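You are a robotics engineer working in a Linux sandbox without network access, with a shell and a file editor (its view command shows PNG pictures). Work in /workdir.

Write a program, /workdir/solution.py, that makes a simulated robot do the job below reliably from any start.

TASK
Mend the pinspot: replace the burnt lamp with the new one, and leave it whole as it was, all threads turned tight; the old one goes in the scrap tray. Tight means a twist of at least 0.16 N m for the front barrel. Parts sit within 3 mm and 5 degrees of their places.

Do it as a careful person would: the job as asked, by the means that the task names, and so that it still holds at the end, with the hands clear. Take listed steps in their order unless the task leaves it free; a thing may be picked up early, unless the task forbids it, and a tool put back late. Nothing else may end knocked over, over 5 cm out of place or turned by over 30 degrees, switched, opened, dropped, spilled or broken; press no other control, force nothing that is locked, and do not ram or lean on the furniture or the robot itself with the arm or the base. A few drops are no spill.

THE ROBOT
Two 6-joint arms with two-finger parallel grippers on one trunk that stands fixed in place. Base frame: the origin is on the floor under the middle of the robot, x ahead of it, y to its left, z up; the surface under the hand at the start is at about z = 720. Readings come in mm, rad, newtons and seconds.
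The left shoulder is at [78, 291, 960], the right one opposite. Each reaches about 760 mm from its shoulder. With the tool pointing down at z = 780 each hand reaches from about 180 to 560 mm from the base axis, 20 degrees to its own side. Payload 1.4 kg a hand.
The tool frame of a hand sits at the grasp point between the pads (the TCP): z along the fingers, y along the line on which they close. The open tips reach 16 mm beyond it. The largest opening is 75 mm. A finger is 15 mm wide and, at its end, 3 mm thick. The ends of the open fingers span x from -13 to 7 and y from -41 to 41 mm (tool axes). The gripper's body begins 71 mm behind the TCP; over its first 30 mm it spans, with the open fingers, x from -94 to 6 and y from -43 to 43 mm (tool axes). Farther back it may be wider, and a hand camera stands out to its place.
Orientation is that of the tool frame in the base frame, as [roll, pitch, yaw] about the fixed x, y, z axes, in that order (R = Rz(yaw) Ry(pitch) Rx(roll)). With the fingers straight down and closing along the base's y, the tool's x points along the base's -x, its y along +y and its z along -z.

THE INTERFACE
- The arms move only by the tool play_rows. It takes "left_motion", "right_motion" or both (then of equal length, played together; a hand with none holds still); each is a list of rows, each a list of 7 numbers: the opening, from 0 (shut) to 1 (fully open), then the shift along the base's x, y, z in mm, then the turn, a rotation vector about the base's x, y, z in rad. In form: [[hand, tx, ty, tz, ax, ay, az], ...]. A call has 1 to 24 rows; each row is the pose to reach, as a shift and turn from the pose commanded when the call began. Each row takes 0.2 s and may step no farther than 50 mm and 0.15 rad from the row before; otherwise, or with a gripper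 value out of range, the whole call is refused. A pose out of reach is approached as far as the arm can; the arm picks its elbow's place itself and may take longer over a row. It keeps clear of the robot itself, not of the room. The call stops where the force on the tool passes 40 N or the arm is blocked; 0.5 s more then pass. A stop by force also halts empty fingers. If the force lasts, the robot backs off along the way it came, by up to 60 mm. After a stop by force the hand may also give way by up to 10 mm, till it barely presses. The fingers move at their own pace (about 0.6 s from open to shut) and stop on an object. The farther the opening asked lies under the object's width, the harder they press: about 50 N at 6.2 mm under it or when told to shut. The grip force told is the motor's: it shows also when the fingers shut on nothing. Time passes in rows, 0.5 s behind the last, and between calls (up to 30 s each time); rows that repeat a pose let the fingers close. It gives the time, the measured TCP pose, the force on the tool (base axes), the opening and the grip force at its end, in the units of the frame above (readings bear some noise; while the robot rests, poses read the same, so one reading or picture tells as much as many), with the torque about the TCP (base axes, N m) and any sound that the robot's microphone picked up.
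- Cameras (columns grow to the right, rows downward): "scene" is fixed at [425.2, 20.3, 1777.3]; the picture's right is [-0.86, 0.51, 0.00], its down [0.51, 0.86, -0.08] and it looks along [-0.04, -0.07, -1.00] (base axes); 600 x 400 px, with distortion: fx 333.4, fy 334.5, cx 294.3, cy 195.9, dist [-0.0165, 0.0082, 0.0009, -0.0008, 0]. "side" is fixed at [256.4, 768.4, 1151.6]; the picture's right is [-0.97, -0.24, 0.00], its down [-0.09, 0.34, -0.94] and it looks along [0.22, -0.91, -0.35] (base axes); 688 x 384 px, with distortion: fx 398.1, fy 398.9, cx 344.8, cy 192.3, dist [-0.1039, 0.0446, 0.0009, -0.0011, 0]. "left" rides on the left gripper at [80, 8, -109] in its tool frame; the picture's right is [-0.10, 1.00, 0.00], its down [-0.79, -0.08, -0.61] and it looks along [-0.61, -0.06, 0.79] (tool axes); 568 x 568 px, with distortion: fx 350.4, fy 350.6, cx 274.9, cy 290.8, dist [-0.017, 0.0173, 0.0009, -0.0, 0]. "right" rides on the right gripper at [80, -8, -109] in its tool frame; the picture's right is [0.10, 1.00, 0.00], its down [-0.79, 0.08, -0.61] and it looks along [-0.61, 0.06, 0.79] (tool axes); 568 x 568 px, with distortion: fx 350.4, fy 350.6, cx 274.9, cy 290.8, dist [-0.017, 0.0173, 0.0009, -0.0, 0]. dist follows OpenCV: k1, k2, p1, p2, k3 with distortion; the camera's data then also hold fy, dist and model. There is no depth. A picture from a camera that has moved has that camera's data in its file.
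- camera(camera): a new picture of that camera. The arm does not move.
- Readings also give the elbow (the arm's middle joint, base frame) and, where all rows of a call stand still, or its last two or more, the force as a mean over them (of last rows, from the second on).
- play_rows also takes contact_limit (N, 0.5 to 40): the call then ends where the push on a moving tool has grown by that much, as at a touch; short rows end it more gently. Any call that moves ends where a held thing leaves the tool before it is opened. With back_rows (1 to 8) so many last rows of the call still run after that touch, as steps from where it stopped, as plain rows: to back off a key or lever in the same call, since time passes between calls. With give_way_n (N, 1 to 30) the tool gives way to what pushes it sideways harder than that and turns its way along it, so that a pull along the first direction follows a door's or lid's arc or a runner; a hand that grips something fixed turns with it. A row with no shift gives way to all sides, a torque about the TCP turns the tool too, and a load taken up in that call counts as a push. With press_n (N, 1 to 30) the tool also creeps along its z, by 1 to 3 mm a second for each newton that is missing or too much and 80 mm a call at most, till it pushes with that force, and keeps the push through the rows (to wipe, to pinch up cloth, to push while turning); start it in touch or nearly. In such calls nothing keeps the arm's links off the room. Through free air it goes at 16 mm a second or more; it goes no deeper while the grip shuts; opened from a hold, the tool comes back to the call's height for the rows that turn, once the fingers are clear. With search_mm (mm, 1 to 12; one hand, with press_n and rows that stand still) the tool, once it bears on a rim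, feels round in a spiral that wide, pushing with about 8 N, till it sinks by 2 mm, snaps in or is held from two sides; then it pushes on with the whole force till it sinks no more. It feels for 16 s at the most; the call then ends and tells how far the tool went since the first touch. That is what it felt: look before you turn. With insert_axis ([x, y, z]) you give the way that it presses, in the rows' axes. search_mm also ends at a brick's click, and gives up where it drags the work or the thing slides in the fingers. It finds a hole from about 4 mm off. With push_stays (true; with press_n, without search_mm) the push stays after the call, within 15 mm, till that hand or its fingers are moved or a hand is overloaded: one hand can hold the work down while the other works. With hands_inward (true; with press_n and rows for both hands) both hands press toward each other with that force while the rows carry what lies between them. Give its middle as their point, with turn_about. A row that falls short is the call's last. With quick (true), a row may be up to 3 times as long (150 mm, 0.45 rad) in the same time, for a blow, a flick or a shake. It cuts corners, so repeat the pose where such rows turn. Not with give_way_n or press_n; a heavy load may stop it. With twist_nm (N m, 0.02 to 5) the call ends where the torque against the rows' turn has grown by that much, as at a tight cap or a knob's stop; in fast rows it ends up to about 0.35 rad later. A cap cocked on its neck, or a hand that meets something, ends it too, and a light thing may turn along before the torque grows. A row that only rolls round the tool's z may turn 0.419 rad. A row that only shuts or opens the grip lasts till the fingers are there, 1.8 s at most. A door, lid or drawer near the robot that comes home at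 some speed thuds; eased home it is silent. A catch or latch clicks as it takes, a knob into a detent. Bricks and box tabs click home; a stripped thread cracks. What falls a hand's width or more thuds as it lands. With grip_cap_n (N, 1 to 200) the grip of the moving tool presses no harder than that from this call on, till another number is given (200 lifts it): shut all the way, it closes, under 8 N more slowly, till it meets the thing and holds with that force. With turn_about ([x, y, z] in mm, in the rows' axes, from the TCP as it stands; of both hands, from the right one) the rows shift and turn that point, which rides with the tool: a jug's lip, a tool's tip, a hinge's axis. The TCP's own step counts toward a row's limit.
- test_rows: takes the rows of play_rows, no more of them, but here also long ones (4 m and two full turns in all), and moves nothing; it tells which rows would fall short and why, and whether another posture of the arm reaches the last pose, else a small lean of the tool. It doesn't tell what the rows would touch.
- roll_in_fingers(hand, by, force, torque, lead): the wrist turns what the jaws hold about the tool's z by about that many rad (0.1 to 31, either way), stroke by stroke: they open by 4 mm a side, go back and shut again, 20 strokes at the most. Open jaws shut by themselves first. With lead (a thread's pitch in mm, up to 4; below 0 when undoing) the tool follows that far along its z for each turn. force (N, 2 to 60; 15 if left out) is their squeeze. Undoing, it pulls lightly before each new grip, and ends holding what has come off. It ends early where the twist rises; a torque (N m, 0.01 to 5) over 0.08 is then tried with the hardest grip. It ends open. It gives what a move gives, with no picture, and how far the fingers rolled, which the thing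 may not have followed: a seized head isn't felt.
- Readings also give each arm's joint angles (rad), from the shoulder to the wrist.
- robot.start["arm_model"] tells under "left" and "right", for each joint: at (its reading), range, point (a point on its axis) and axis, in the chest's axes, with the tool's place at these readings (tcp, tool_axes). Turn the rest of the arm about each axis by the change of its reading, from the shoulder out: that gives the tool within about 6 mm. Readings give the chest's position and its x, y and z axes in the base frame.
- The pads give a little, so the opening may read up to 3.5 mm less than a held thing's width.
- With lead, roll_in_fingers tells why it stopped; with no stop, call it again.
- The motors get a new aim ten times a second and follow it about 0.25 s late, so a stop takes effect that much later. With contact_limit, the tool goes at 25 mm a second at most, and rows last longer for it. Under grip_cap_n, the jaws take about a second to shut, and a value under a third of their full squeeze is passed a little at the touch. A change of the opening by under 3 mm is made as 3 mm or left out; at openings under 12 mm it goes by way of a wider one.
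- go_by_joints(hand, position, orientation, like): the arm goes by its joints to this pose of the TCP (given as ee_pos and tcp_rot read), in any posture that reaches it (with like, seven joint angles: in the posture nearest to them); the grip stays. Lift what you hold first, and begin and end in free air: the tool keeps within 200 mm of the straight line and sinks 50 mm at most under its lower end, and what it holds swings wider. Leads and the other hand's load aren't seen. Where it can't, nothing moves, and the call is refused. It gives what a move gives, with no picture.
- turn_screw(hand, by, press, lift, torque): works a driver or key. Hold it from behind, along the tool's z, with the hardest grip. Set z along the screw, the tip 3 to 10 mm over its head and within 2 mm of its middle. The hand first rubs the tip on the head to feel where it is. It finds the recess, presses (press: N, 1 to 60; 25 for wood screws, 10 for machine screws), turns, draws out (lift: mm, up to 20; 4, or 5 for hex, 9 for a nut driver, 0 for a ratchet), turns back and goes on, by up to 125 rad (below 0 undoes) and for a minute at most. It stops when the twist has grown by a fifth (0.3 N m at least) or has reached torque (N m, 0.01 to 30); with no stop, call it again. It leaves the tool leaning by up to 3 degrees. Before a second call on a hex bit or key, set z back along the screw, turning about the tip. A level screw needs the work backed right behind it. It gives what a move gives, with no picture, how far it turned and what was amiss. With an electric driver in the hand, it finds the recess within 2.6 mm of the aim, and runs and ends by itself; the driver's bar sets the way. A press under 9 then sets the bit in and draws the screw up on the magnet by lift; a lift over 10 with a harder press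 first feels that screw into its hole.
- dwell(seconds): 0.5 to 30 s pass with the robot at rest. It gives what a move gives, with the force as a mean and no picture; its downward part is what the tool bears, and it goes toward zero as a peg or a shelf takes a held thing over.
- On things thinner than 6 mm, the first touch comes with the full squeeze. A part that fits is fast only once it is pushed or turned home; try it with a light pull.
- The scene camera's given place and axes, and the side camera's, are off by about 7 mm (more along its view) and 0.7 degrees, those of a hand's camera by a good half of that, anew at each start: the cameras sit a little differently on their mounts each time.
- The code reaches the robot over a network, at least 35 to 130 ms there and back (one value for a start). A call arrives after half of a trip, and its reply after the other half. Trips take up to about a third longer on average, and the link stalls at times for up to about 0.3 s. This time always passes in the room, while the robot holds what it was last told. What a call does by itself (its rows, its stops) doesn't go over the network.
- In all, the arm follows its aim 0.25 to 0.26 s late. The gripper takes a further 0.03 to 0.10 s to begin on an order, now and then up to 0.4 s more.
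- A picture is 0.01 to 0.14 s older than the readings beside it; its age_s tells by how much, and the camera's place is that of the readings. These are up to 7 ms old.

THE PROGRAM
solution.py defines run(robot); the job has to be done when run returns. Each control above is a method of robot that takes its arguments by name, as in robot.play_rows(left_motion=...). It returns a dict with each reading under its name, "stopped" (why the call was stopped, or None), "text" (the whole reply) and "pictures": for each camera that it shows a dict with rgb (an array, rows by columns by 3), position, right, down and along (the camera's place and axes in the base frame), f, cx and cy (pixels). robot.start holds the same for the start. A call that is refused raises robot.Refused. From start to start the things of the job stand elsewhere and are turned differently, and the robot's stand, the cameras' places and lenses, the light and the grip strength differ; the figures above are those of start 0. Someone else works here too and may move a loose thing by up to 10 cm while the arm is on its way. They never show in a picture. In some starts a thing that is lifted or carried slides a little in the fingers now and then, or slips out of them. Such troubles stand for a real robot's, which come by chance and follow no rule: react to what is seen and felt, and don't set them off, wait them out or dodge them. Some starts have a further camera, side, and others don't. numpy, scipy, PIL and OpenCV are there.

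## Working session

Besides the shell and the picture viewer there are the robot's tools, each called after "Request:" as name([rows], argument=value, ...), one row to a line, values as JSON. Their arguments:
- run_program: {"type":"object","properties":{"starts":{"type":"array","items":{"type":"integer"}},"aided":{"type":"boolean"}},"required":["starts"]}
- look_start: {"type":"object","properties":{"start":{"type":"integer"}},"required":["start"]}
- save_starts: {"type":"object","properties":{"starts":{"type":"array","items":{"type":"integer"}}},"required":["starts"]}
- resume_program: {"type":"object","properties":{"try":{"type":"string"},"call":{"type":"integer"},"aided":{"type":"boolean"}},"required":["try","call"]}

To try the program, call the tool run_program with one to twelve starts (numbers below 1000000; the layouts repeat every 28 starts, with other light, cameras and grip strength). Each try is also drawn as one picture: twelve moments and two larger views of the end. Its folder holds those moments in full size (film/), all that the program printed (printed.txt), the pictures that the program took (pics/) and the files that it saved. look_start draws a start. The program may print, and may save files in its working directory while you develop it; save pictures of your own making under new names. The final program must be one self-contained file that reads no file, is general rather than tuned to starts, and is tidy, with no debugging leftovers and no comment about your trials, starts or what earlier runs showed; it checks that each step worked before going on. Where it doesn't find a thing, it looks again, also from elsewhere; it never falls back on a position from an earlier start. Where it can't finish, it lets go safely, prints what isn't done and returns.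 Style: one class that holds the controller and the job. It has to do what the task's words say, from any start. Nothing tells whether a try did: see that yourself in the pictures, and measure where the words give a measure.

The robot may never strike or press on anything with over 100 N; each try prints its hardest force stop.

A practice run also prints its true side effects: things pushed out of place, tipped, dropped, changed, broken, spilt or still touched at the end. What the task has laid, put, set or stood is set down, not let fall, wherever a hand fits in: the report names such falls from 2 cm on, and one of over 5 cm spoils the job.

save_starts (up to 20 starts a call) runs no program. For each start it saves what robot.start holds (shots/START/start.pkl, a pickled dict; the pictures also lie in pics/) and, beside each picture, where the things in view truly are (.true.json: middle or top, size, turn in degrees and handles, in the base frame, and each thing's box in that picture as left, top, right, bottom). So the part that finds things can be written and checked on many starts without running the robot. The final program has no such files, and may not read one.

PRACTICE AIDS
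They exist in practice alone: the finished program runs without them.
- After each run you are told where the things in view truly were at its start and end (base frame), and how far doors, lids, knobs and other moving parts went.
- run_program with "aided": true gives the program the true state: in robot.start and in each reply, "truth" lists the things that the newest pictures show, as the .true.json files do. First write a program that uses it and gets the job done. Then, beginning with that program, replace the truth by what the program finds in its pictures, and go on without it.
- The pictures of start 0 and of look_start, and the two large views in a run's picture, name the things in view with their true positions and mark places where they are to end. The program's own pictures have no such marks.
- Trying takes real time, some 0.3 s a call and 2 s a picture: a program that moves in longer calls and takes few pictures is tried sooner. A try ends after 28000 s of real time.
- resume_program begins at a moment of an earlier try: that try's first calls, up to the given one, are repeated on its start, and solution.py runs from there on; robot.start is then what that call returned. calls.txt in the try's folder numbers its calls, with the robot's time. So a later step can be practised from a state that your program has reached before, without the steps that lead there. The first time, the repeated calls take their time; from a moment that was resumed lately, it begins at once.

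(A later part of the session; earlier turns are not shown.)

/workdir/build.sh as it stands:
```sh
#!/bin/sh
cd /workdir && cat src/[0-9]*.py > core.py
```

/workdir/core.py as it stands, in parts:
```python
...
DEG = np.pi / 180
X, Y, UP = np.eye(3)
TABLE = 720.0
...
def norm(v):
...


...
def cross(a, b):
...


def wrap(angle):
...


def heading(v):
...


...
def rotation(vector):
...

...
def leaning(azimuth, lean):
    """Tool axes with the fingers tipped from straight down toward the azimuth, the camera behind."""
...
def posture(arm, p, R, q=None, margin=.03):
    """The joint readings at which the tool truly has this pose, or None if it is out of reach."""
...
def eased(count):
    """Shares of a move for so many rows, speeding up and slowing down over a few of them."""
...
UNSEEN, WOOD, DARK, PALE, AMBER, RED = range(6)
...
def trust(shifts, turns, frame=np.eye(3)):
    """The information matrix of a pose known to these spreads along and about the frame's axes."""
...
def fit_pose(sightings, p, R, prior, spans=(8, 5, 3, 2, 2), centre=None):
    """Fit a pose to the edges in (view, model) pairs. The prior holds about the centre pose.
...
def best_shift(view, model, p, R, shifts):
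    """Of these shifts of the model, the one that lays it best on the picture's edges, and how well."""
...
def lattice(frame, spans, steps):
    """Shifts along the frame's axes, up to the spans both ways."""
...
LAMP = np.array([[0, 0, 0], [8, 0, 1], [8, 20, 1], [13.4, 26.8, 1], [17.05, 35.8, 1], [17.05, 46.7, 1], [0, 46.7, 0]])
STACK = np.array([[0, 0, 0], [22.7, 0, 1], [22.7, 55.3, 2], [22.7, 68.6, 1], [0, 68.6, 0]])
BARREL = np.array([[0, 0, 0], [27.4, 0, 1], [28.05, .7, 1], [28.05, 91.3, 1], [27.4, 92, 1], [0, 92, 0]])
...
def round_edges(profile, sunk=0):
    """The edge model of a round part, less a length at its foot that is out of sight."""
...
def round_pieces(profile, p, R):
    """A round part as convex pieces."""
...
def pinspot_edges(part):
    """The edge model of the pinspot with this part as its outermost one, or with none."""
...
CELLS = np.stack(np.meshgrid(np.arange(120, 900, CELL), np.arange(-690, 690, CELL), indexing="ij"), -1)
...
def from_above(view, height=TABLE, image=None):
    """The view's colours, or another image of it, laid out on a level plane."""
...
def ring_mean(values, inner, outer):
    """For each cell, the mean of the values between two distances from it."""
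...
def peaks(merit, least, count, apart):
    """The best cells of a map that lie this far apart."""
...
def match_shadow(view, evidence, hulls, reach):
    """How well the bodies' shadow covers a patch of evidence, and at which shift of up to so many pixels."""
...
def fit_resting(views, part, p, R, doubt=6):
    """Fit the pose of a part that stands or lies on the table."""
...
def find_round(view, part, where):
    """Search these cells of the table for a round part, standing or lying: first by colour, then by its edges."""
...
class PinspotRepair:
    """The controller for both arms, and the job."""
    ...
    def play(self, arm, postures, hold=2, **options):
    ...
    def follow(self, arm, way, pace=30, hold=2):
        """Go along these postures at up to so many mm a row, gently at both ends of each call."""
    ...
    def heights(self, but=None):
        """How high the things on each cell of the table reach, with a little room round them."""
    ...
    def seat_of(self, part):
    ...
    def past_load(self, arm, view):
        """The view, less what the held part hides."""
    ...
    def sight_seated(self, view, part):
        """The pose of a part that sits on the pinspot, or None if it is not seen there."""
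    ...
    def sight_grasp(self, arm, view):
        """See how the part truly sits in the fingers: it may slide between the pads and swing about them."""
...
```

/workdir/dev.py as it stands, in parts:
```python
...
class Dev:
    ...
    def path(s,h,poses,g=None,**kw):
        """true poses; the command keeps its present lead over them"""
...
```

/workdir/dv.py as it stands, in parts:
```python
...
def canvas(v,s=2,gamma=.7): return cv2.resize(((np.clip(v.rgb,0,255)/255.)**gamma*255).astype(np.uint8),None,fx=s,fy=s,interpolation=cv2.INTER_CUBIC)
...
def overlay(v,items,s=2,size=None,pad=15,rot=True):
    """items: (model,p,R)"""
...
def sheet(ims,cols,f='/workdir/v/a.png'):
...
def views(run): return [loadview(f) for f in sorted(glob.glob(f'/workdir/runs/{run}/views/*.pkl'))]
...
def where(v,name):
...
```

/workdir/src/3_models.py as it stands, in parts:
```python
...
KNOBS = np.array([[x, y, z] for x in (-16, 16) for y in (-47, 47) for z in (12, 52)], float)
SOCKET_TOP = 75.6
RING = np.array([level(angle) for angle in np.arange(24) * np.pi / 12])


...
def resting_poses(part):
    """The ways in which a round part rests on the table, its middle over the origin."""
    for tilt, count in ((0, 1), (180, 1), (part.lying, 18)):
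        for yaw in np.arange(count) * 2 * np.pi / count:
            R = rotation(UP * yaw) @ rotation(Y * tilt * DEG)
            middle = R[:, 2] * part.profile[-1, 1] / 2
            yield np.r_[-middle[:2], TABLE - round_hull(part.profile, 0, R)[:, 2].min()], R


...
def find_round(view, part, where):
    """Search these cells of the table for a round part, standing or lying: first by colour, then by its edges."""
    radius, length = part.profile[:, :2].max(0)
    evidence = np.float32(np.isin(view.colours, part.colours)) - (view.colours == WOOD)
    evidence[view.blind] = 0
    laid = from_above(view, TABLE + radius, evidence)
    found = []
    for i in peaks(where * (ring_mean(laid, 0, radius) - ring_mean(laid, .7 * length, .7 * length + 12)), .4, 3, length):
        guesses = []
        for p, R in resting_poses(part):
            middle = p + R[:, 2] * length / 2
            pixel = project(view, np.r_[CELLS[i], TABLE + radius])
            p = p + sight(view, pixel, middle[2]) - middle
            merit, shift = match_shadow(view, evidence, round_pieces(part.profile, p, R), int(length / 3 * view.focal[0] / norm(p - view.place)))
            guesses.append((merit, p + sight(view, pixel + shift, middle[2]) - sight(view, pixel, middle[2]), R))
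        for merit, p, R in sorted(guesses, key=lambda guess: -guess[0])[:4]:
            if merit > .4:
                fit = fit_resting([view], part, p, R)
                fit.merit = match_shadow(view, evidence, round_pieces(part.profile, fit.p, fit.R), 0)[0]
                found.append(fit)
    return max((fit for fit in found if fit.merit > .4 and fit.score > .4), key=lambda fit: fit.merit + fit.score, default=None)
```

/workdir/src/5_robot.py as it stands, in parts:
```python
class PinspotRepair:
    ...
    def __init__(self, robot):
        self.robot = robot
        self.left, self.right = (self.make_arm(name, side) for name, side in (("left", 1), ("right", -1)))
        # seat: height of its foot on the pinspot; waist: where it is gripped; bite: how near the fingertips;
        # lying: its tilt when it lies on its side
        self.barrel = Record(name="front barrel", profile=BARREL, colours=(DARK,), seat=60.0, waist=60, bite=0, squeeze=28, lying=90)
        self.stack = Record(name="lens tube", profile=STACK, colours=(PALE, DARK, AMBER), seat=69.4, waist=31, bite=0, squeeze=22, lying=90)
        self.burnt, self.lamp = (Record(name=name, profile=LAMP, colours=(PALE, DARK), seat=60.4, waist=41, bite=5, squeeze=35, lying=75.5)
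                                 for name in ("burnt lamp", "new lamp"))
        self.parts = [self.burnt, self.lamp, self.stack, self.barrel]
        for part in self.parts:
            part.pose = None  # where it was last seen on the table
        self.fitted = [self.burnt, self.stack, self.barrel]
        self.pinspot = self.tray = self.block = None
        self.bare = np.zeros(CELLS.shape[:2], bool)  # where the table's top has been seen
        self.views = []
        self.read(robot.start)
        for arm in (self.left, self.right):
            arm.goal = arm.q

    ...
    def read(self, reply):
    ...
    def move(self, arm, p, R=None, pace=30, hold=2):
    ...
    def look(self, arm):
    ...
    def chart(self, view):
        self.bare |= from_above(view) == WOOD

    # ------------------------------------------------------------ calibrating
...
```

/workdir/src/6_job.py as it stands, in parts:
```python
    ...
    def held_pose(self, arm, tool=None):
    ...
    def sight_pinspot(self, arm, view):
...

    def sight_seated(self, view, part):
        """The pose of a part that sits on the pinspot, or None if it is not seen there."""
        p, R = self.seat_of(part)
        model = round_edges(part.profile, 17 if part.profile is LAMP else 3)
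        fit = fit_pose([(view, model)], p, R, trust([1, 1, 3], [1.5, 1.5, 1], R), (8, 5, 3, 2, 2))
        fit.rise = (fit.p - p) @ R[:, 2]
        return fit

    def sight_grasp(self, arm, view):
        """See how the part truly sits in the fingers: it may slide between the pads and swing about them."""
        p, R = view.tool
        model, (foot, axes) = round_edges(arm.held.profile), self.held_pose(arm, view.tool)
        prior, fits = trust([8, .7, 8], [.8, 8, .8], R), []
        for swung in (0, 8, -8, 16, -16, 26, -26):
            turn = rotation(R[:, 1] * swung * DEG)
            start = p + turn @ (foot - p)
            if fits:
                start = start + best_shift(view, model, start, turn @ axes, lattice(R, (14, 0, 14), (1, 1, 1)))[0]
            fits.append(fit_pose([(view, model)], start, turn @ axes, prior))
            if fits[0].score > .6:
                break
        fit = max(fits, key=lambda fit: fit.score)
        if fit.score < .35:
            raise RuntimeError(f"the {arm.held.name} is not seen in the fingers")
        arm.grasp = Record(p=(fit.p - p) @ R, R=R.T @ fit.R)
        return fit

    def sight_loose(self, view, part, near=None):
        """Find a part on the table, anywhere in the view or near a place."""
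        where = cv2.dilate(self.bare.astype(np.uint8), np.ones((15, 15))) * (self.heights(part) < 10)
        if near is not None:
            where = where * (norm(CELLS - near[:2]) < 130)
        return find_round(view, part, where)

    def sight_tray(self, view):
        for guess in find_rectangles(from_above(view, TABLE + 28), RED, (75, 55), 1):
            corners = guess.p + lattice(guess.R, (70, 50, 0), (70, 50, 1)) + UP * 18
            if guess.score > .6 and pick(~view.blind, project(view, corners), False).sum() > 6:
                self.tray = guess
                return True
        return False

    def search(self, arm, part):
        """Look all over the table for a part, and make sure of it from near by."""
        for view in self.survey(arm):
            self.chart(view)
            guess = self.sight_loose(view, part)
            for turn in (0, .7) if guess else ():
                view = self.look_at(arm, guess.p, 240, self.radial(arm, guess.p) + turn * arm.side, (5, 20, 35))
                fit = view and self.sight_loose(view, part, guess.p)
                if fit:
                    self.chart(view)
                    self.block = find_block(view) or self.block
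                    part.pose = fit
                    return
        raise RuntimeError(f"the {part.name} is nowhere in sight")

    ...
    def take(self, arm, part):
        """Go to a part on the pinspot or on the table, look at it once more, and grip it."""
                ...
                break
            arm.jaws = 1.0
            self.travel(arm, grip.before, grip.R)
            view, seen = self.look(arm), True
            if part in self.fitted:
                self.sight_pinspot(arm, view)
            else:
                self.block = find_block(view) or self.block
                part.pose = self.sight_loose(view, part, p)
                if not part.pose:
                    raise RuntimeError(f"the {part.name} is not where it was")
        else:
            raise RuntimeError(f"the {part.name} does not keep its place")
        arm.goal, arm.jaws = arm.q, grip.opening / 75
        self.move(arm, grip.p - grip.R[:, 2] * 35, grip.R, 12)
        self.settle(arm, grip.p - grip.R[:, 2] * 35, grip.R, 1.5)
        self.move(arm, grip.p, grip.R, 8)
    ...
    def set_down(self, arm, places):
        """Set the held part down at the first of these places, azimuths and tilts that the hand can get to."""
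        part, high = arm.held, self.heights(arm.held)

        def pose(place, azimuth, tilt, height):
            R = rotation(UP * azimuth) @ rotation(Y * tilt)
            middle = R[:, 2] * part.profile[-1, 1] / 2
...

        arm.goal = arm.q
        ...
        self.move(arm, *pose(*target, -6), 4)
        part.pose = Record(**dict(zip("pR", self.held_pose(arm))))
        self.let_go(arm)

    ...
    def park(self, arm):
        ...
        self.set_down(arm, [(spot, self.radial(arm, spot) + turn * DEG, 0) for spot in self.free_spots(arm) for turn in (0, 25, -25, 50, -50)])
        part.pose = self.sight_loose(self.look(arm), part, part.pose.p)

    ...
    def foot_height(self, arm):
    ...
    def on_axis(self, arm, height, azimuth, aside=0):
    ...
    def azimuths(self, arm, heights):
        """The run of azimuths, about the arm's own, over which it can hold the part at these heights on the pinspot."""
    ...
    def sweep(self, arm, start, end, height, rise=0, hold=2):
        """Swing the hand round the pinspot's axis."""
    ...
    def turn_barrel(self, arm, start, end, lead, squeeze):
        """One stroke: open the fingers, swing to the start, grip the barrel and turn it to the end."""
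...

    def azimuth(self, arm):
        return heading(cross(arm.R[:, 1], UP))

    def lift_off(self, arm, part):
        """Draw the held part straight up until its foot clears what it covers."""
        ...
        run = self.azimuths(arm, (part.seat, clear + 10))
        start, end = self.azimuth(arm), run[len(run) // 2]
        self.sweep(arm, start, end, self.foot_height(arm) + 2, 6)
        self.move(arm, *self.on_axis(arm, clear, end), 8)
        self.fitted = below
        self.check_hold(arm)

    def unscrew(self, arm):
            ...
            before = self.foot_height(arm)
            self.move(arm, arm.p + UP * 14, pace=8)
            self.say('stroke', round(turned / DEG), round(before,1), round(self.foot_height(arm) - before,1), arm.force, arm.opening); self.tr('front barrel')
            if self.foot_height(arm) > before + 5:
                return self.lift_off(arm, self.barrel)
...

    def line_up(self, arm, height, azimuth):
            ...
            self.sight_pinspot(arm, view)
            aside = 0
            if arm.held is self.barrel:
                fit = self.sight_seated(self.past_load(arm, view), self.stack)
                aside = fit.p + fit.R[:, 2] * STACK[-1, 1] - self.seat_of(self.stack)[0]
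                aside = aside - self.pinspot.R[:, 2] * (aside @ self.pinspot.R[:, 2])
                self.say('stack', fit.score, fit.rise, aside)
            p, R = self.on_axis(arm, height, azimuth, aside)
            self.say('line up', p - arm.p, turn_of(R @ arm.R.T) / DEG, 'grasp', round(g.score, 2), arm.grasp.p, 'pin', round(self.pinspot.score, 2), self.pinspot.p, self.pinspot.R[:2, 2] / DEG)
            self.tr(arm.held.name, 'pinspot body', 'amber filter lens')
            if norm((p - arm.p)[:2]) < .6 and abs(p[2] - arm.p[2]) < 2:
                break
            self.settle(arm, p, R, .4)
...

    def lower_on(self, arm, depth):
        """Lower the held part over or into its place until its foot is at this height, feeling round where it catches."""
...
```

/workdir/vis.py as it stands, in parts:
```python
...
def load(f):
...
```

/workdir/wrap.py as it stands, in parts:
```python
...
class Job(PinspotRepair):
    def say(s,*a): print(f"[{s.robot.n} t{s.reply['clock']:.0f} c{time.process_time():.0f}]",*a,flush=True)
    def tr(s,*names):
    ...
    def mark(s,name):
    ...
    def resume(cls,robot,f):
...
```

View /workdir/v/a.png

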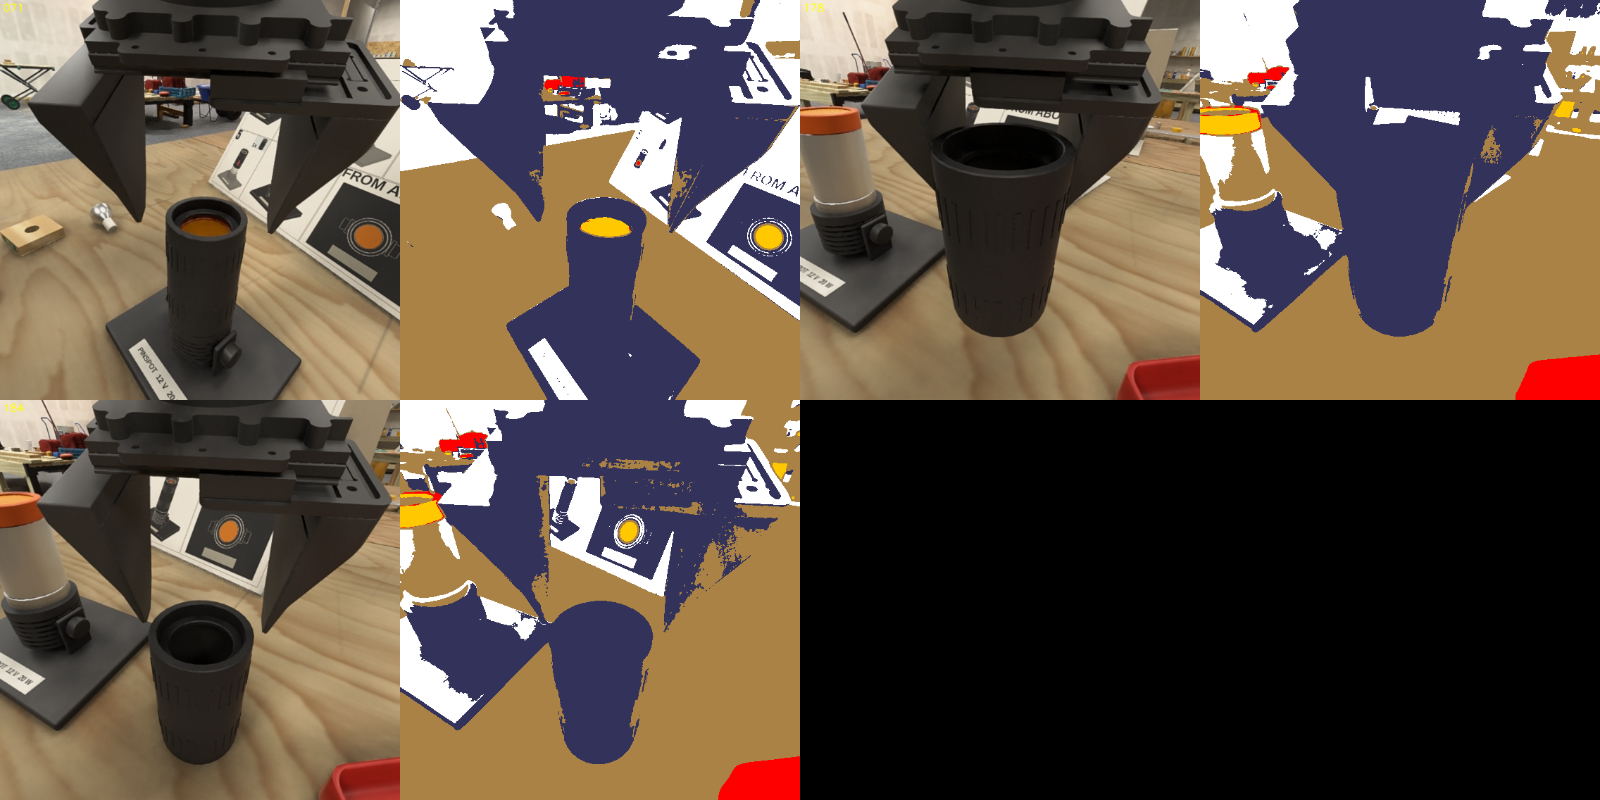

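```bash
cd /workdir; cat > t21.py <<'E'
from dv import *
V=views('023_start0'); v=V[-1]
n,d=pickle.load(open('runs/023_start0/state_parked.pkl','rb')); J=PinspotRepair.__new__(PinspotRepair); J.__dict__.update(d)
b=J.barrel; c=where(v,'front barrel'); p=np.r_[c[:2],720]
f=fit_resting([v],b,p+best_shift(v,round_edges(BARREL),p,np.eye(3),lattice(np.eye(3),(10,10,0),(1,1,1)))[0],np.eye(3)); print(f.p,f.score,f.count)
print(find_round(v,b,1))
ev=np.float32(np.isin(v.colours,b.colours))-(v.colours==WOOD); ev[v.blind]=0
print(match_shadow(v,ev,round_pieces(BARREL,f.p,f.R),0))
laid=from_above(v,TABLE+28,ev); m=ring_mean(laid,0,28)-ring_mean(laid,64,76); print([(CELLS[i],m[i]) for i in peaks(m,.4,3,92)])
w=cv2.dilate(J.bare.astype(np.uint8), np.ones((15, 15))) * (J.heights(b) < 10)
im=np.dstack([J.bare*255,np.clip(J.heights(b),0,255),(laid+1)*127]).astype(np.uint8)
sheet([overlay(v,[(round_edges(BARREL),f.p,f.R)],size=520),cv2.resize(im[::-1,::-1],None,fx=2,fy=2)],2)
E
python t21.py
```

```text
[ 418.79 -138.7   719.36] 0.7716535433070866 98
None
(0.8621184229850769, array([0, 0]))
[(array([ 474., -120.]), np.float32(1.4712838)), (array([408.,  -9.]), np.float32(1.1081082)), (array([624., -90.]), np.float32(0.7300712))]
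```

View /workdir/v/a.png

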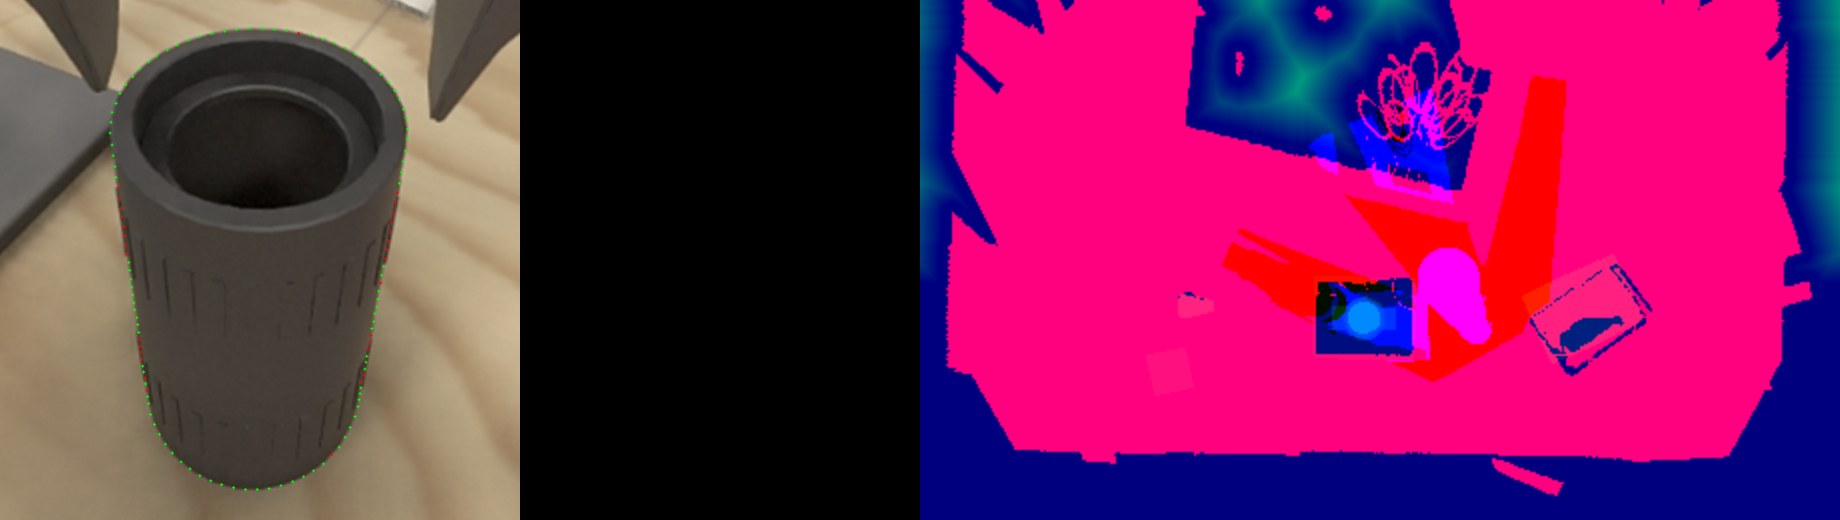

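```bash
cd /workdir; python - <<'E'
s=open('src/3_models.py').read()
s=s.replace('laid = from_above(view, TABLE + radius, evidence)','laid = from_above(view, TABLE + length / 2, evidence)').replace('np.r_[CELLS[i], TABLE + radius])','np.r_[CELLS[i], TABLE + length / 2])').replace('int(length / 3 * view','int(length / 2 * view')
open('src/3_models.py','w').write(s)
s=open('src/5_robot.py').read()
s=s.replace('''        self.bare |= from_above(view) == WOOD
''','''        self.bare |= cv2.morphologyEx(np.uint8(from_above(view) == WOOD), cv2.MORPH_OPEN, np.ones((6, 6))) > 0
''')
open('src/5_robot.py','w').write(s)
s=open('src/6_job.py').read()
a=s.index('    def sight_loose'); b=s.index('    def sight_tray')
s=s[:a]+'''    def sight_loose(self, view, part, guess=None):
        """Find a part on the table: where it is guessed to be, or near there, or anywhere in the view."""
        where = cv2.dilate(np.uint8(self.bare), np.ones((15, 15))) * (self.heights(part) < 10)
        if guess:
            shift = best_shift(view, round_edges(part.profile), guess.p, guess.R, lattice(np.eye(3), (6, 6, 0), (1, 1, 1)))[0]
            fit = fit_resting([view], part, guess.p + shift, guess.R)
            if fit.score > .6 and fit.count > 50:
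                return fit
            where = where * (norm(CELLS - guess.p[:2]) < 140)
        return find_round(view, part, where)

'''+s[b:]
s=s.replace('self.sight_loose(view, part, guess.p)','self.sight_loose(view, part, guess)').replace('self.sight_loose(view, part, p)','self.sight_loose(view, part, part.pose)').replace('part, part.pose.p)','part, part.pose)')
s=s.replace('''        part.pose = Record(**dict(zip("pR", self.held_pose(arm))))
''','''        place, azimuth, tilt = target
        part.pose = Record(p=np.r_[self.held_pose(arm)[0][:2], place[2] + np.sin(tilt) * part.profile[1, 0]],
                           R=rotation(UP * azimuth) @ rotation(Y * tilt))
''')
s=s.replace('''        start, end = self.azimuth(arm), run[len(run) // 2]
        self.sweep(arm, start, end, self.foot_height(arm) + 2, 6)
        self.move(arm, *self.on_axis(arm, clear, end), 8)
''','''        start, height = self.azimuth(arm), self.foot_height(arm) + 4
        arm.goal = arm.q
        self.sweep(arm, start, np.clip(start, run[0], run[-1]), height, 4)
        self.move(arm, *self.on_axis(arm, clear, np.clip(start, run[0], run[-1])), 8)
''')
s=s.replace('arm.p + UP * 14, pace=8','arm.p + UP * 25, pace=10').replace('> before + 5:','> before + 4:')
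s=s.replace('''    def azimuth(self, arm):
        return heading(cross(arm.R[:, 1], UP))
''','''    def azimuth(self, arm):
        radial = self.radial(arm, arm.p)
        return radial + wrap(heading(cross(arm.R[:, 1], UP)) - radial)
''')
open('src/6_job.py','w').write(s)
E
./build.sh
cat > solution.py <<'E'
import sys; sys.path.insert(0,'/workdir')
from wrap import *
def run(robot):
    J=Job.resume(robot,'023_start0/state_parked.pkl'); a=J.right
    J.barrel.pose=J.sight_loose(J.look(a),J.barrel); J.say(J.barrel.pose.p)
    J.take(a,J.barrel); J.move(a,a.p+UP*30,pace=10); J.mark('taken')
    J.lower_on(a,J.barrel.seat+9); J.mark('on')
    run=J.azimuths(a,(58,72))
    for k in range(11):
        try: J.turn_barrel(a,run[-1],run[0],-6,20)
        except RuntimeError as e: J.say(e)
        J.say('stroke',k,round(J.foot_height(a),1),a.force,np.array(J.reply['right_ft_torque'])*100,a.opening,J.reply['right_grip_force'],[l for l in J.reply['text'].split('\n') if 'heard' in l]); J.look(a); J.tr('front barrel','pinspot body'); J.mark(f's{k}')
E
```

```text
(no output)
```

Request:
resume_program(try="runs/023_start0", call=184, aided=true)

```text
start 0: the program crashed; ended at 412 s after 14 calls; force stops 0; side effects: ps barrel is still touched; picture: runs/025_start0/film.png
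truly, at the start (base frame, mm): amber filter lens middle [405.0, 30.0, 848.0], turned -90.0 degrees; new lamp middle [422.0, 278.0, 734.0], turned -62.0 degrees; front barrel middle [405.0, 30.0, 826.0], turned -90.0 degrees; scrap tray top [408.0, -300.0, 724.0], turned -52.0 degrees; pinspot body middle [405.0, 30.0, 758.0], turned -90.0 degrees; lamp block middle [326.0, 314.0, 729.0], turned -77.0 degrees; scrap tray middle [408.0, -300.0, 736.0], turned -52.0 degrees
truly, at the end (base frame, mm): lens tube middle [401.0, 30.0, 817.0], turned -69.0 degrees; amber filter lens middle [401.0, 29.0, 848.0], turned -79.0 degrees; new lamp middle [422.0, 278.0, 734.0], turned -62.0 degrees; front barrel middle [405.0, 29.0, 911.0], turned 131.0 degrees; scrap tray top [408.0, -300.0, 724.0], turned -52.0 degrees; pinspot body middle [401.0, 30.0, 758.0], turned -86.0 degrees; lamp block middle [326.0, 314.0, 729.0], turned -77.0 degrees; pinspot leaflet middle [725.0, 77.0, 853.0], turned -102.0 degrees; scrap tray middle [408.0, -300.0, 736.0], turned -52.0 degrees
[185 t388 c1] [ 419.  -138.7  719.3]
[194 t404 c1] == mark taken
Traceback (most recent call last):
  File "solution.py", line 7, in run
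    J.lower_on(a,J.barrel.seat+9); J.mark('on')
    ~~~~~~~~~~^^^^^^^^^^^^^^^^^^^
  File "/workdir/core.py", line 1157, in lower_on
    aside = self.line_up(arm, entry + 4, azimuth)
  File "/workdir/core.py", line 1130, in line_up
    self.sight_pinspot(arm, view)
    ~~~~~~~~~~~~~~~~~~^^^^^^^^^^^
  File "/workdir/core.py", line 854, in sight_pinspot
    raise RuntimeError("the pinspot is not where it was")
RuntimeError: the pinspot is not where it was
```

```bash
cd /workdir; grep -v "== mark" runs/025_start0/printed.txt | cut -c1-220 | head -48
```

```text
[185 t388 c1] [ 419.  -138.7  719.3]
Traceback (most recent call last):
  File "solution.py", line 7, in run
    J.lower_on(a,J.barrel.seat+9); J.mark('on')
    ~~~~~~~~~~^^^^^^^^^^^^^^^^^^^
  File "/workdir/core.py", line 1157, in lower_on
    aside = self.line_up(arm, entry + 4, azimuth)
  File "/workdir/core.py", line 1130, in line_up
    self.sight_pinspot(arm, view)
    ~~~~~~~~~~~~~~~~~~^^^^^^^^^^^
  File "/workdir/core.py", line 854, in sight_pinspot
    raise RuntimeError("the pinspot is not where it was")
RuntimeError: the pinspot is not where it was
```

```bash
cd /workdir; cat > t21.py <<'E'
from dv import *
V=views('025_start0')[-2:]
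n,d=pickle.load(open('runs/025_start0/state_taken.pkl','rb')); J=PinspotRepair.__new__(PinspotRepair); J.__dict__.update(d); a=J.right
ims=[]
for v in V:
    g=J.sight_grasp(a,v); print('grasp',g.score,g.count,a.grasp.p,a.grasp.R[:,2])
    w=J.past_load(a,v); m=pinspot_edges(J.stack)
    p,R=J.pinspot.p,J.pinspot.R
    p=p+best_shift(w,m,p,R,lattice(np.eye(3),(6,6,0),(1.5,1.5,1)))[0]
    f=fit_pose([(w,m)],p,R,trust([6,6,1.5],[.5,.5,4])); print(f.p,f.score,f.count,heading(f.R[:,0])/DEG); J.pinspot=f
    s=J.sight_seated(w,J.stack); print(s.p,s.score,s.count,s.R[:,2]/DEG)
    im=overlay(v,[(round_edges(BARREL),g.p,g.R)],rot=False); im2=overlay(w,[(m,f.p,f.R),(round_edges(STACK,3),s.p,s.R)],rot=False)
    ims.append(np.where((im!=canvas(v)).any(2,keepdims=True),im,im2)[::-1,::-1][250:,150:-150])
sheet(ims,2)
E
python t21.py
```

```text
grasp 0.6666666666666666 50 [22.91  0.16 53.82] [-0.42  0.   -0.91]
[416.8   22.17 720.53] 0.8936170212765957 42 2.8685401301795372
[417.38  22.34 787.97] 0.8709677419354839 81 [ 0.61  0.26 57.29]
grasp 0.6842105263157895 52 [22.88  0.17 53.86] [-0.42  0.   -0.91]
[418.56  23.62 719.35] 0.6341463414634146 52 4.072953637523785
[418.5   23.5  787.55] 0.8405797101449275 58 [ 0.22 -0.68 57.29]
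```

View /workdir/v/a.png

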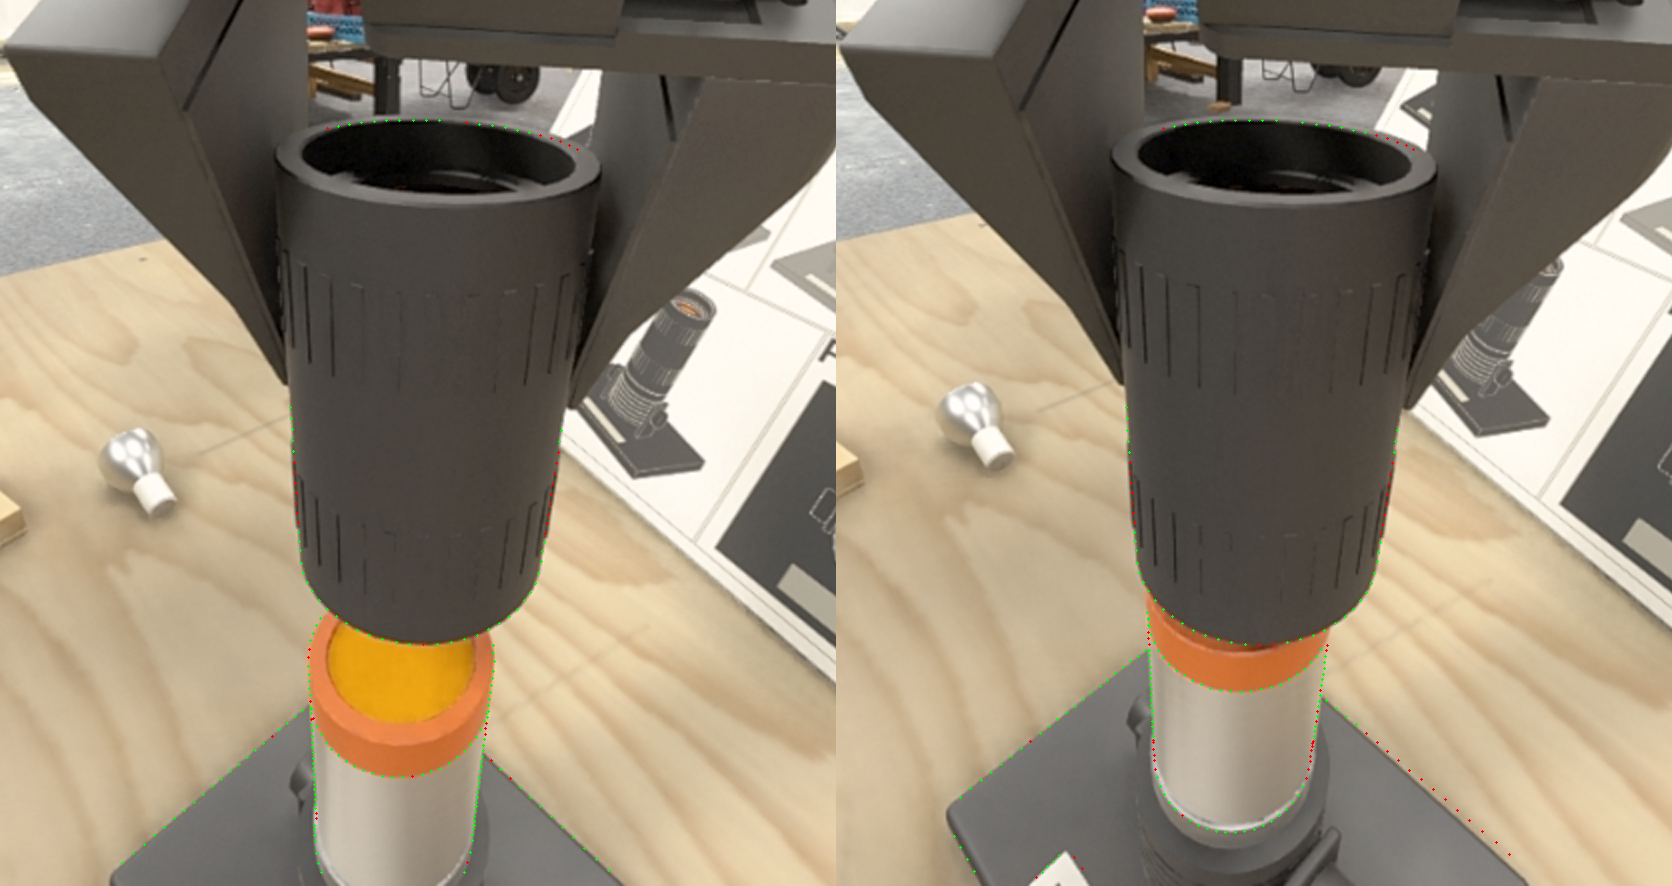

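```bash
cd /workdir; python - <<'E'
s=open('src/6_job.py').read()
a=s.index('    def sight_seated'); b=s.index('    def sight_grasp')
s=s[:a]+'''    def sight_seated(self, view, part, doubt=1):
        """Fit a part that sits on the pinspot; its rise is how far it stands proud of its seat."""
        p, R = self.seat_of(part)
        model = round_edges(part.profile, 17 if part.profile is LAMP else 0)
        shift = best_shift(view, model, p, R, lattice(R, (2 * doubt, 2 * doubt, 4), (1, 1, 1)))[0]
        fit = fit_pose([(view, model)], p + shift, R, trust([doubt, doubt, 2], [1, 1, 1], R), (6, 4, 3, 2, 2), (p, R))
        fit.rise = (fit.p - p) @ R[:, 2]
        return fit

'''+s[b:]
a=s.index('            self.sight_pinspot(arm, view)\n            aside = 0'); b=s.index('            p, R = self.on_axis(arm, height, azimuth, aside)')
s=s[:a]+'''            aside = 0
            if arm.held is self.barrel:  # it hides most of the plate, and has to pass the lens, which has some play
                fit = self.sight_seated(self.past_load(arm, view), self.stack, 4)
                if fit.score < .5:
                    raise RuntimeError("the lens tube is not where it was")
                self.pinspot.p = fit.p - self.pinspot.R[:, 2] * self.stack.seat
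                aside = (fit.R[:, 2] - self.pinspot.R[:, 2]) * STACK[-1, 1]
                self.say('stack', round(fit.score, 2), fit.rise, aside)
            else:
                self.sight_pinspot(arm, view)
'''+s[b:]
open('src/6_job.py','w').write(s)
E
./build.sh
```

```text
(no output)
```

Request:
resume_program(try="runs/023_start0", call=184, aided=true)

```text
start 0: the program crashed; ended at 407 s after 9 calls; force stops 0; side effects: ps barrel is still touched; picture: runs/026_start0/film.png
truly, at the start (base frame, mm): amber filter lens middle [405.0, 30.0, 848.0], turned -90.0 degrees; new lamp middle [422.0, 278.0, 734.0], turned -62.0 degrees; front barrel middle [405.0, 30.0, 826.0], turned -90.0 degrees; scrap tray top [408.0, -300.0, 724.0], turned -52.0 degrees; pinspot body middle [405.0, 30.0, 758.0], turned -90.0 degrees; lamp block middle [326.0, 314.0, 729.0], turned -77.0 degrees; scrap tray middle [408.0, -300.0, 736.0], turned -52.0 degrees
truly, at the end (base frame, mm): lens tube middle [401.0, 30.0, 817.0], turned -69.0 degrees; amber filter lens middle [401.0, 29.0, 848.0], turned -79.0 degrees; new lamp middle [422.0, 278.0, 734.0], turned -62.0 degrees; front barrel middle [401.0, -125.0, 785.0], turned 116.0 degrees; scrap tray top [408.0, -300.0, 724.0], turned -52.0 degrees; pinspot body middle [401.0, 30.0, 758.0], turned -86.0 degrees; scrap tray middle [408.0, -300.0, 736.0], turned -52.0 degrees; lamp block middle [326.0, 314.0, 729.0], turned -77.0 degrees; pinspot leaflet middle [725.0, 77.0, 853.0], turned -102.0 degrees
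[185 t388 c1] [ 418.7 -138.6  811.5]
[193 t407 c1] == mark taken
Traceback (most recent call last):
  File "solution.py", line 7, in run
    J.lower_on(a,J.barrel.seat+9); J.mark('on')
    ~~~~~~~~~~^^^^^^^^^^^^^^^^^^^
  File "/workdir/core.py", line 1153, in lower_on
    run = self.azimuths(arm, (part.seat, entry + 25))
  File "/workdir/core.py", line 1072, in azimuths
    raise RuntimeError(f"the {arm.name} arm does not reach the pinspot")
RuntimeError: the right arm does not reach the pinspot
```

```bash
cd /workdir; grep -v "== mark" runs/026_start0/printed.txt | cut -c1-220 | head -48
```

```text
[185 t388 c1] [ 418.7 -138.6  811.5]
Traceback (most recent call last):
  File "solution.py", line 7, in run
    J.lower_on(a,J.barrel.seat+9); J.mark('on')
    ~~~~~~~~~~^^^^^^^^^^^^^^^^^^^
  File "/workdir/core.py", line 1153, in lower_on
    run = self.azimuths(arm, (part.seat, entry + 25))
  File "/workdir/core.py", line 1072, in azimuths
    raise RuntimeError(f"the {arm.name} arm does not reach the pinspot")
RuntimeError: the right arm does not reach the pinspot
```

```bash
cd /workdir; python - <<'E'
s=open('src/3_models.py').read()
s=s.replace('''    for tilt, count in ((0, 1), (180, 1), (part.lying, 18)):
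        for yaw in np.arange(count) * 2 * np.pi / count:
            R = rotation(UP * yaw) @ rotation(Y * tilt * DEG)''','''    for tilt in (0, LAMP_LIES, np.pi) if part.profile is LAMP else (0, np.pi / 2):
        for yaw in np.arange(0, 360, 20) * DEG if 0 < tilt < np.pi else [0]:
            R = rotation(UP * yaw) @ rotation(Y * tilt)''')
s=s.replace('''SOCKET_TOP = 75.6
''','''SOCKET_TOP = 75.6
LAMP_LIES = 75.5 * DEG  # the tilt of a lamp on its side
''')
open('src/3_models.py','w').write(s)
s=open('src/5_robot.py').read()
s=s.replace(', lying=90','').replace(', lying=75.5','').replace(''';
        # lying: its tilt when it lies on its side''','')
open('src/5_robot.py','w').write(s)
E
./build.sh
```

```text
(no output)
```

Request:
resume_program(try="runs/023_start0", call=184, aided=true)

```text
start 0: the program crashed; ended at 489 s after 51 calls; force stops 0; side effects: ps barrel is still touched; picture: runs/027_start0/film.png
truly, at the start (base frame, mm): amber filter lens middle [405.0, 30.0, 848.0], turned -90.0 degrees; new lamp middle [422.0, 278.0, 734.0], turned -62.0 degrees; front barrel middle [405.0, 30.0, 826.0], turned -90.0 degrees; scrap tray top [408.0, -300.0, 724.0], turned -52.0 degrees; pinspot body middle [405.0, 30.0, 758.0], turned -90.0 degrees; lamp block middle [326.0, 314.0, 729.0], turned -77.0 degrees; scrap tray middle [408.0, -300.0, 736.0], turned -52.0 degrees
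truly, at the end (base frame, mm): lens tube middle [401.0, 30.0, 817.0], turned -69.0 degrees; amber filter lens middle [402.0, 30.0, 848.0], turned -78.0 degrees; new lamp middle [422.0, 278.0, 734.0], turned -62.0 degrees; front barrel middle [406.0, 35.0, 904.0], turned 131.0 degrees; scrap tray top [408.0, -300.0, 724.0], turned -52.0 degrees; pinspot body middle [401.0, 30.0, 758.0], turned -86.0 degrees; lamp block middle [326.0, 314.0, 729.0], turned -77.0 degrees; pinspot leaflet middle [725.0, 77.0, 853.0], turned -102.0 degrees; scrap tray middle [408.0, -300.0, 736.0], turned -52.0 degrees
 1.6  1.2 -0. ]
[219 t453 c2] line up [ 0.3 -0.2  1.6] [ 1.9 -1.7  0.1] grasp 0.72 [26.4  0.1 53.5] pin 0.86 [416.5  21.2 719.8] [0.2 0.2]
[219 t453 c2]    truth front barrel [401.0, 31.0, 906.0] yaw 131.0 tilt 3
[219 t453 c2]    truth pinspot body [401.0, 30.0, 758.0] yaw -86.0 tilt 0
[219 t453 c2]    truth amber filter lens [402.0, 30.0, 848.0] yaw -78.0 tilt 0
[220 t456 c2] lower 0 140.4 137.5 [1.6 1.6 1.8] [2.9 2.4]
[221 t461 c2] lower 1 137.5 137.4 [-1.9 -1.2 -0.4] [3.6 3.3]
[222 t467 c2] lower 2 137.4 137.5 [2.5 3.5 5. ] [5.4 3.5]
[225 t470 c2] stack 0.84 -0.17004396690360501 [ 1.9  1.3 -0. ]
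[225 t470 c2] line up [ 0.8  0.7 -1. ] [ 0.4 -0.3 -0.1] grasp 0.66 [27.1  0.1 53.1] pin 0.86 [416.4  21.6 719.6] [0.2 0.2]
[225 t470 c2]    truth front barrel [402.0, 31.0, 909.0] yaw 131.0 tilt 1
[225 t470 c2]    truth pinspot body [401.0, 30.0, 758.0] yaw -86.0 tilt 0
[225 t470 c2]    truth amber filter lens [402.0, 30.0, 848.0] yaw -78.0 tilt 0
[229 t473 c3] stack 0.84 -0.055133242131090755 [ 2.   1.4 -0.1]
[229 t473 c3] line up [1.  0.3 0.4] [ 0.  -0.1 -0.1] grasp 0.68 [27.1  0.1 53.1] pin 0.86 [417.   21.8 719.6] [0.2 0.2]
[229 t473 c3]    truth front barrel [402.0, 32.0, 907.0] yaw 131.0 tilt 1
[229 t473 c3]    truth pinspot body [401.0, 30.0, 758.0] yaw -86.0 tilt 0
[229 t473 c3]    truth amber filter lens [402.0, 30.0, 848.0] yaw -78.0 tilt 0
[231 t474 c3] stack 0.76 0.368357684925864 [ 1.9  1.2 -0. ]
[231 t474 c3] line up [ 0.2 -0.2 -0.2] [-0.1  0.1  0.3] grasp 0.67 [27.1  0.1 53.1] pin 0.86 [416.9  21.7 719.9] [0.2 0.2]
[231 t474 c3]    truth front barrel [402.0, 33.0, 908.0] yaw 131.0 tilt 1
[231 t474 c3]    truth pinspot body [401.0, 30.0, 758.0] yaw -86.0 tilt 0
[231 t474 c3]    truth amber filter lens [402.0, 30.0, 848.0] yaw -78.0 tilt 0
[232 t477 c3] lower 0 142.2 137.5 [0.8 0.2 0.5] [3.5 3.2]
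[233 t482 c3] lower 1 137.5 138.0 [3.4 2.7 1.4] [4.5 4.8]
[234 t488 c3] lower 2 138.0 137.9 [3.1 2.6 2.7] [6.9 5.2]
Traceback (most recent call last):
  File "solution.py", line 7, in run
    J.lower_on(a,J.barrel.seat+9); J.mark('on')
    ~~~~~~~~~~^^^^^^^^^^^^^^^^^^^
  File "/workdir/core.py", line 1178, in lower_on
    raise RuntimeError(f"the {part.name} does not go into its place")
RuntimeError: the front barrel does not go into its place
```

```bash
cd /workdir; grep -v "== mark" runs/027_start0/printed.txt | cut -c1-220 | head -48
```

```text
[185 t388 c1] [ 418.8 -138.8  719.5]
[197 t411 c1] stack 0.86 -0.7680363308919875 [ 1.1  0.3 -0. ]
[197 t411 c1] line up [-0.7 -0.  -1.2] [ 0.2 -0.1 -0.3] grasp 0.68 [23.7  0.1 55.2] pin 0.86 [416.5  21.7 719.2] [0.2 0.2]
[197 t411 c1]    truth front barrel [402.0, 31.0, 909.0] yaw 131.0 tilt 1
[197 t411 c1]    truth pinspot body [401.0, 30.0, 758.0] yaw -86.0 tilt 0
[197 t411 c1]    truth amber filter lens [401.0, 29.0, 848.0] yaw -79.0 tilt 0
[203 t417 c2] stack 0.82 0.4578967902571795 [ 1.1  0.3 -0. ]
[203 t417 c2] line up [ 0.1 -0.6  0.3] [0.  0.1 0. ] grasp 0.72 [23.7  0.1 55.2] pin 0.86 [416.8  21.2 719.7] [0.2 0.2]
[203 t417 c2]    truth front barrel [402.0, 32.0, 908.0] yaw 131.0 tilt 1
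[203 t417 c2]    truth pinspot body [401.0, 30.0, 758.0] yaw -86.0 tilt 0
[203 t417 c2]    truth amber filter lens [401.0, 29.0, 848.0] yaw -79.0 tilt 0
[204 t419 c2] lower 0 141.7 137.8 [1.6 0.9 0.6] [3.  1.7]
[205 t425 c2] lower 1 137.8 137.8 [-2.4 -1.2  1.6] [3.8 2. ]
[206 t430 c2] lower 2 137.8 137.9 [3.7 2.9 3.3] [4.6 3.2]
[209 t433 c2] stack 0.93 0.19017988727515678 [ 1.7  0.8 -0. ]
[209 t433 c2] line up [ 0.7  0.7 -2.2] [ 0.1 -0.2 -0.1] grasp 0.71 [24.3  0.1 54.8] pin 0.86 [416.7  21.3 719.9] [0.2 0.2]
[209 t433 c2]    truth front barrel [401.0, 31.0, 910.0] yaw 131.0 tilt 1
[209 t433 c2]    truth pinspot body [401.0, 30.0, 758.0] yaw -86.0 tilt 0
[209 t433 c2]    truth amber filter lens [402.0, 30.0, 848.0] yaw -78.0 tilt 0
[213 t437 c2] stack 0.85 0.030742865806571384 [ 1.6  0.8 -0. ]
[213 t437 c2] line up [-0.2  0.  -0.9] [-0.1  0.1  0.3] grasp 0.71 [24.2  0.1 54.9] pin 0.86 [416.3  21.4 719.9] [0.2 0.2]
[213 t437 c2]    truth front barrel [402.0, 31.0, 909.0] yaw 131.0 tilt 1
[213 t437 c2]    truth pinspot body [401.0, 30.0, 758.0] yaw -86.0 tilt 0
[213 t437 c2]    truth amber filter lens [402.0, 30.0, 848.0] yaw -78.0 tilt 0
[214 t439 c2] lower 0 142.9 137.3 [1.  1.5 3.6] [3.5 2.4]
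[215 t445 c2] lower 1 137.3 136.5 [-2.4 -3.2  1.7] [5.8 4.2]
[216 t450 c2] lower 2 136.5 136.8 [2.1 1.6 4.4] [6.6 4.4]
[219 t453 c2] stack 0.86 -0.09908824476493464 [ 1.6  1.2 -0. ]
[219 t453 c2] line up [ 0.3 -0.2  1.6] [ 1.9 -1.7  0.1] grasp 0.72 [26.4  0.1 53.5] pin 0.86 [416.5  21.2 719.8] [0.2 0.2]
[219 t453 c2]    truth front barrel [401.0, 31.0, 906.0] yaw 131.0 tilt 3
[219 t453 c2]    truth pinspot body [401.0, 30.0, 758.0] yaw -86.0 tilt 0
[219 t453 c2]    truth amber filter lens [402.0, 30.0, 848.0] yaw -78.0 tilt 0
[220 t456 c2] lower 0 140.4 137.5 [1.6 1.6 1.8] [2.9 2.4]
[221 t461 c2] lower 1 137.5 137.4 [-1.9 -1.2 -0.4] [3.6 3.3]
[222 t467 c2] lower 2 137.4 137.5 [2.5 3.5 5. ] [5.4 3.5]
[225 t470 c2] stack 0.84 -0.17004396690360501 [ 1.9  1.3 -0. ]
[225 t470 c2] line up [ 0.8  0.7 -1. ] [ 0.4 -0.3 -0.1] grasp 0.66 [27.1  0.1 53.1] pin 0.86 [416.4  21.6 719.6] [0.2 0.2]
[225 t470 c2]    truth front barrel [402.0, 31.0, 909.0] yaw 131.0 tilt 1
[225 t470 c2]    truth pinspot body [401.0, 30.0, 758.0] yaw -86.0 tilt 0
[225 t470 c2]    truth amber filter lens [402.0, 30.0, 848.0] yaw -78.0 tilt 0
[229 t473 c3] stack 0.84 -0.055133242131090755 [ 2.   1.4 -0.1]
[229 t473 c3] line up [1.  0.3 0.4] [ 0.  -0.1 -0.1] grasp 0.68 [27.1  0.1 53.1] pin 0.86 [417.   21.8 719.6] [0.2 0.2]
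[229 t473 c3]    truth front barrel [402.0, 32.0, 907.0] yaw 131.0 tilt 1
[229 t473 c3]    truth pinspot body [401.0, 30.0, 758.0] yaw -86.0 tilt 0
[229 t473 c3]    truth amber filter lens [402.0, 30.0, 848.0] yaw -78.0 tilt 0
[231 t474 c3] stack 0.76 0.368357684925864 [ 1.9  1.2 -0. ]
[231 t474 c3] line up [ 0.2 -0.2 -0.2] [-0.1  0.1  0.3] grasp 0.67 [27.1  0.1 53.1] pin 0.86 [416.9  21.7 719.9] [0.2 0.2]
[231 t474 c3]    truth front barrel [402.0, 33.0, 908.0] yaw 131.0 tilt 1
```

```bash
cd /workdir; cat > solution.py <<'E'
import sys; sys.path.insert(0,'/workdir')
from wrap import *
def run(robot):
    J=Job.resume(robot,'023_start0/state_parked.pkl'); a=J.right
    rng=np.random.default_rng(1); np.set_printoptions(precision=2)
    for mode,(least,rows) in enumerate((([.012]*3+[.04]*3,6),([.02]*3+[.06]*3,10),([.012]*3+[.04]*3,14))):
      for k in range(3):
        p=np.array([rng.uniform(380,500),rng.uniform(-150,-50),rng.uniform(880,900)]); R=leaning(J.radial(a,p)+rng.uniform(-.3,.3),rng.uniform(25,45)*DEG)
        a.goal=a.q; J.move(a,p+UP*20,R); a.goal=a.q
        q=posture(a,p,R); down=posture(a,p-12*UP,R,q)-q; run=np.sign(down)*np.maximum(abs(down),least); bias=0*q; out=[]
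        for it in range(4):
            way=[a.goal+(q+bias-run-a.goal)*s for s in (.3,.7,1,1)]+[q+bias-run*(1-s) for s in eased(rows)]
            J.play(a,way,2); out.append(np.r_[a.p-p]); e=q-a.q
            if it==0: first=e*np.sign(down)*1000
            if it<3: bias=bias+e
        for d in (3,6,10):
            J.follow(a,[a.goal,posture(a,p-d*UP,R,q)+bias],3); out.append(a.p-p+d*UP)
        print(mode,'lag',first.round(0),*out)
E
```

```text
(no output)
```

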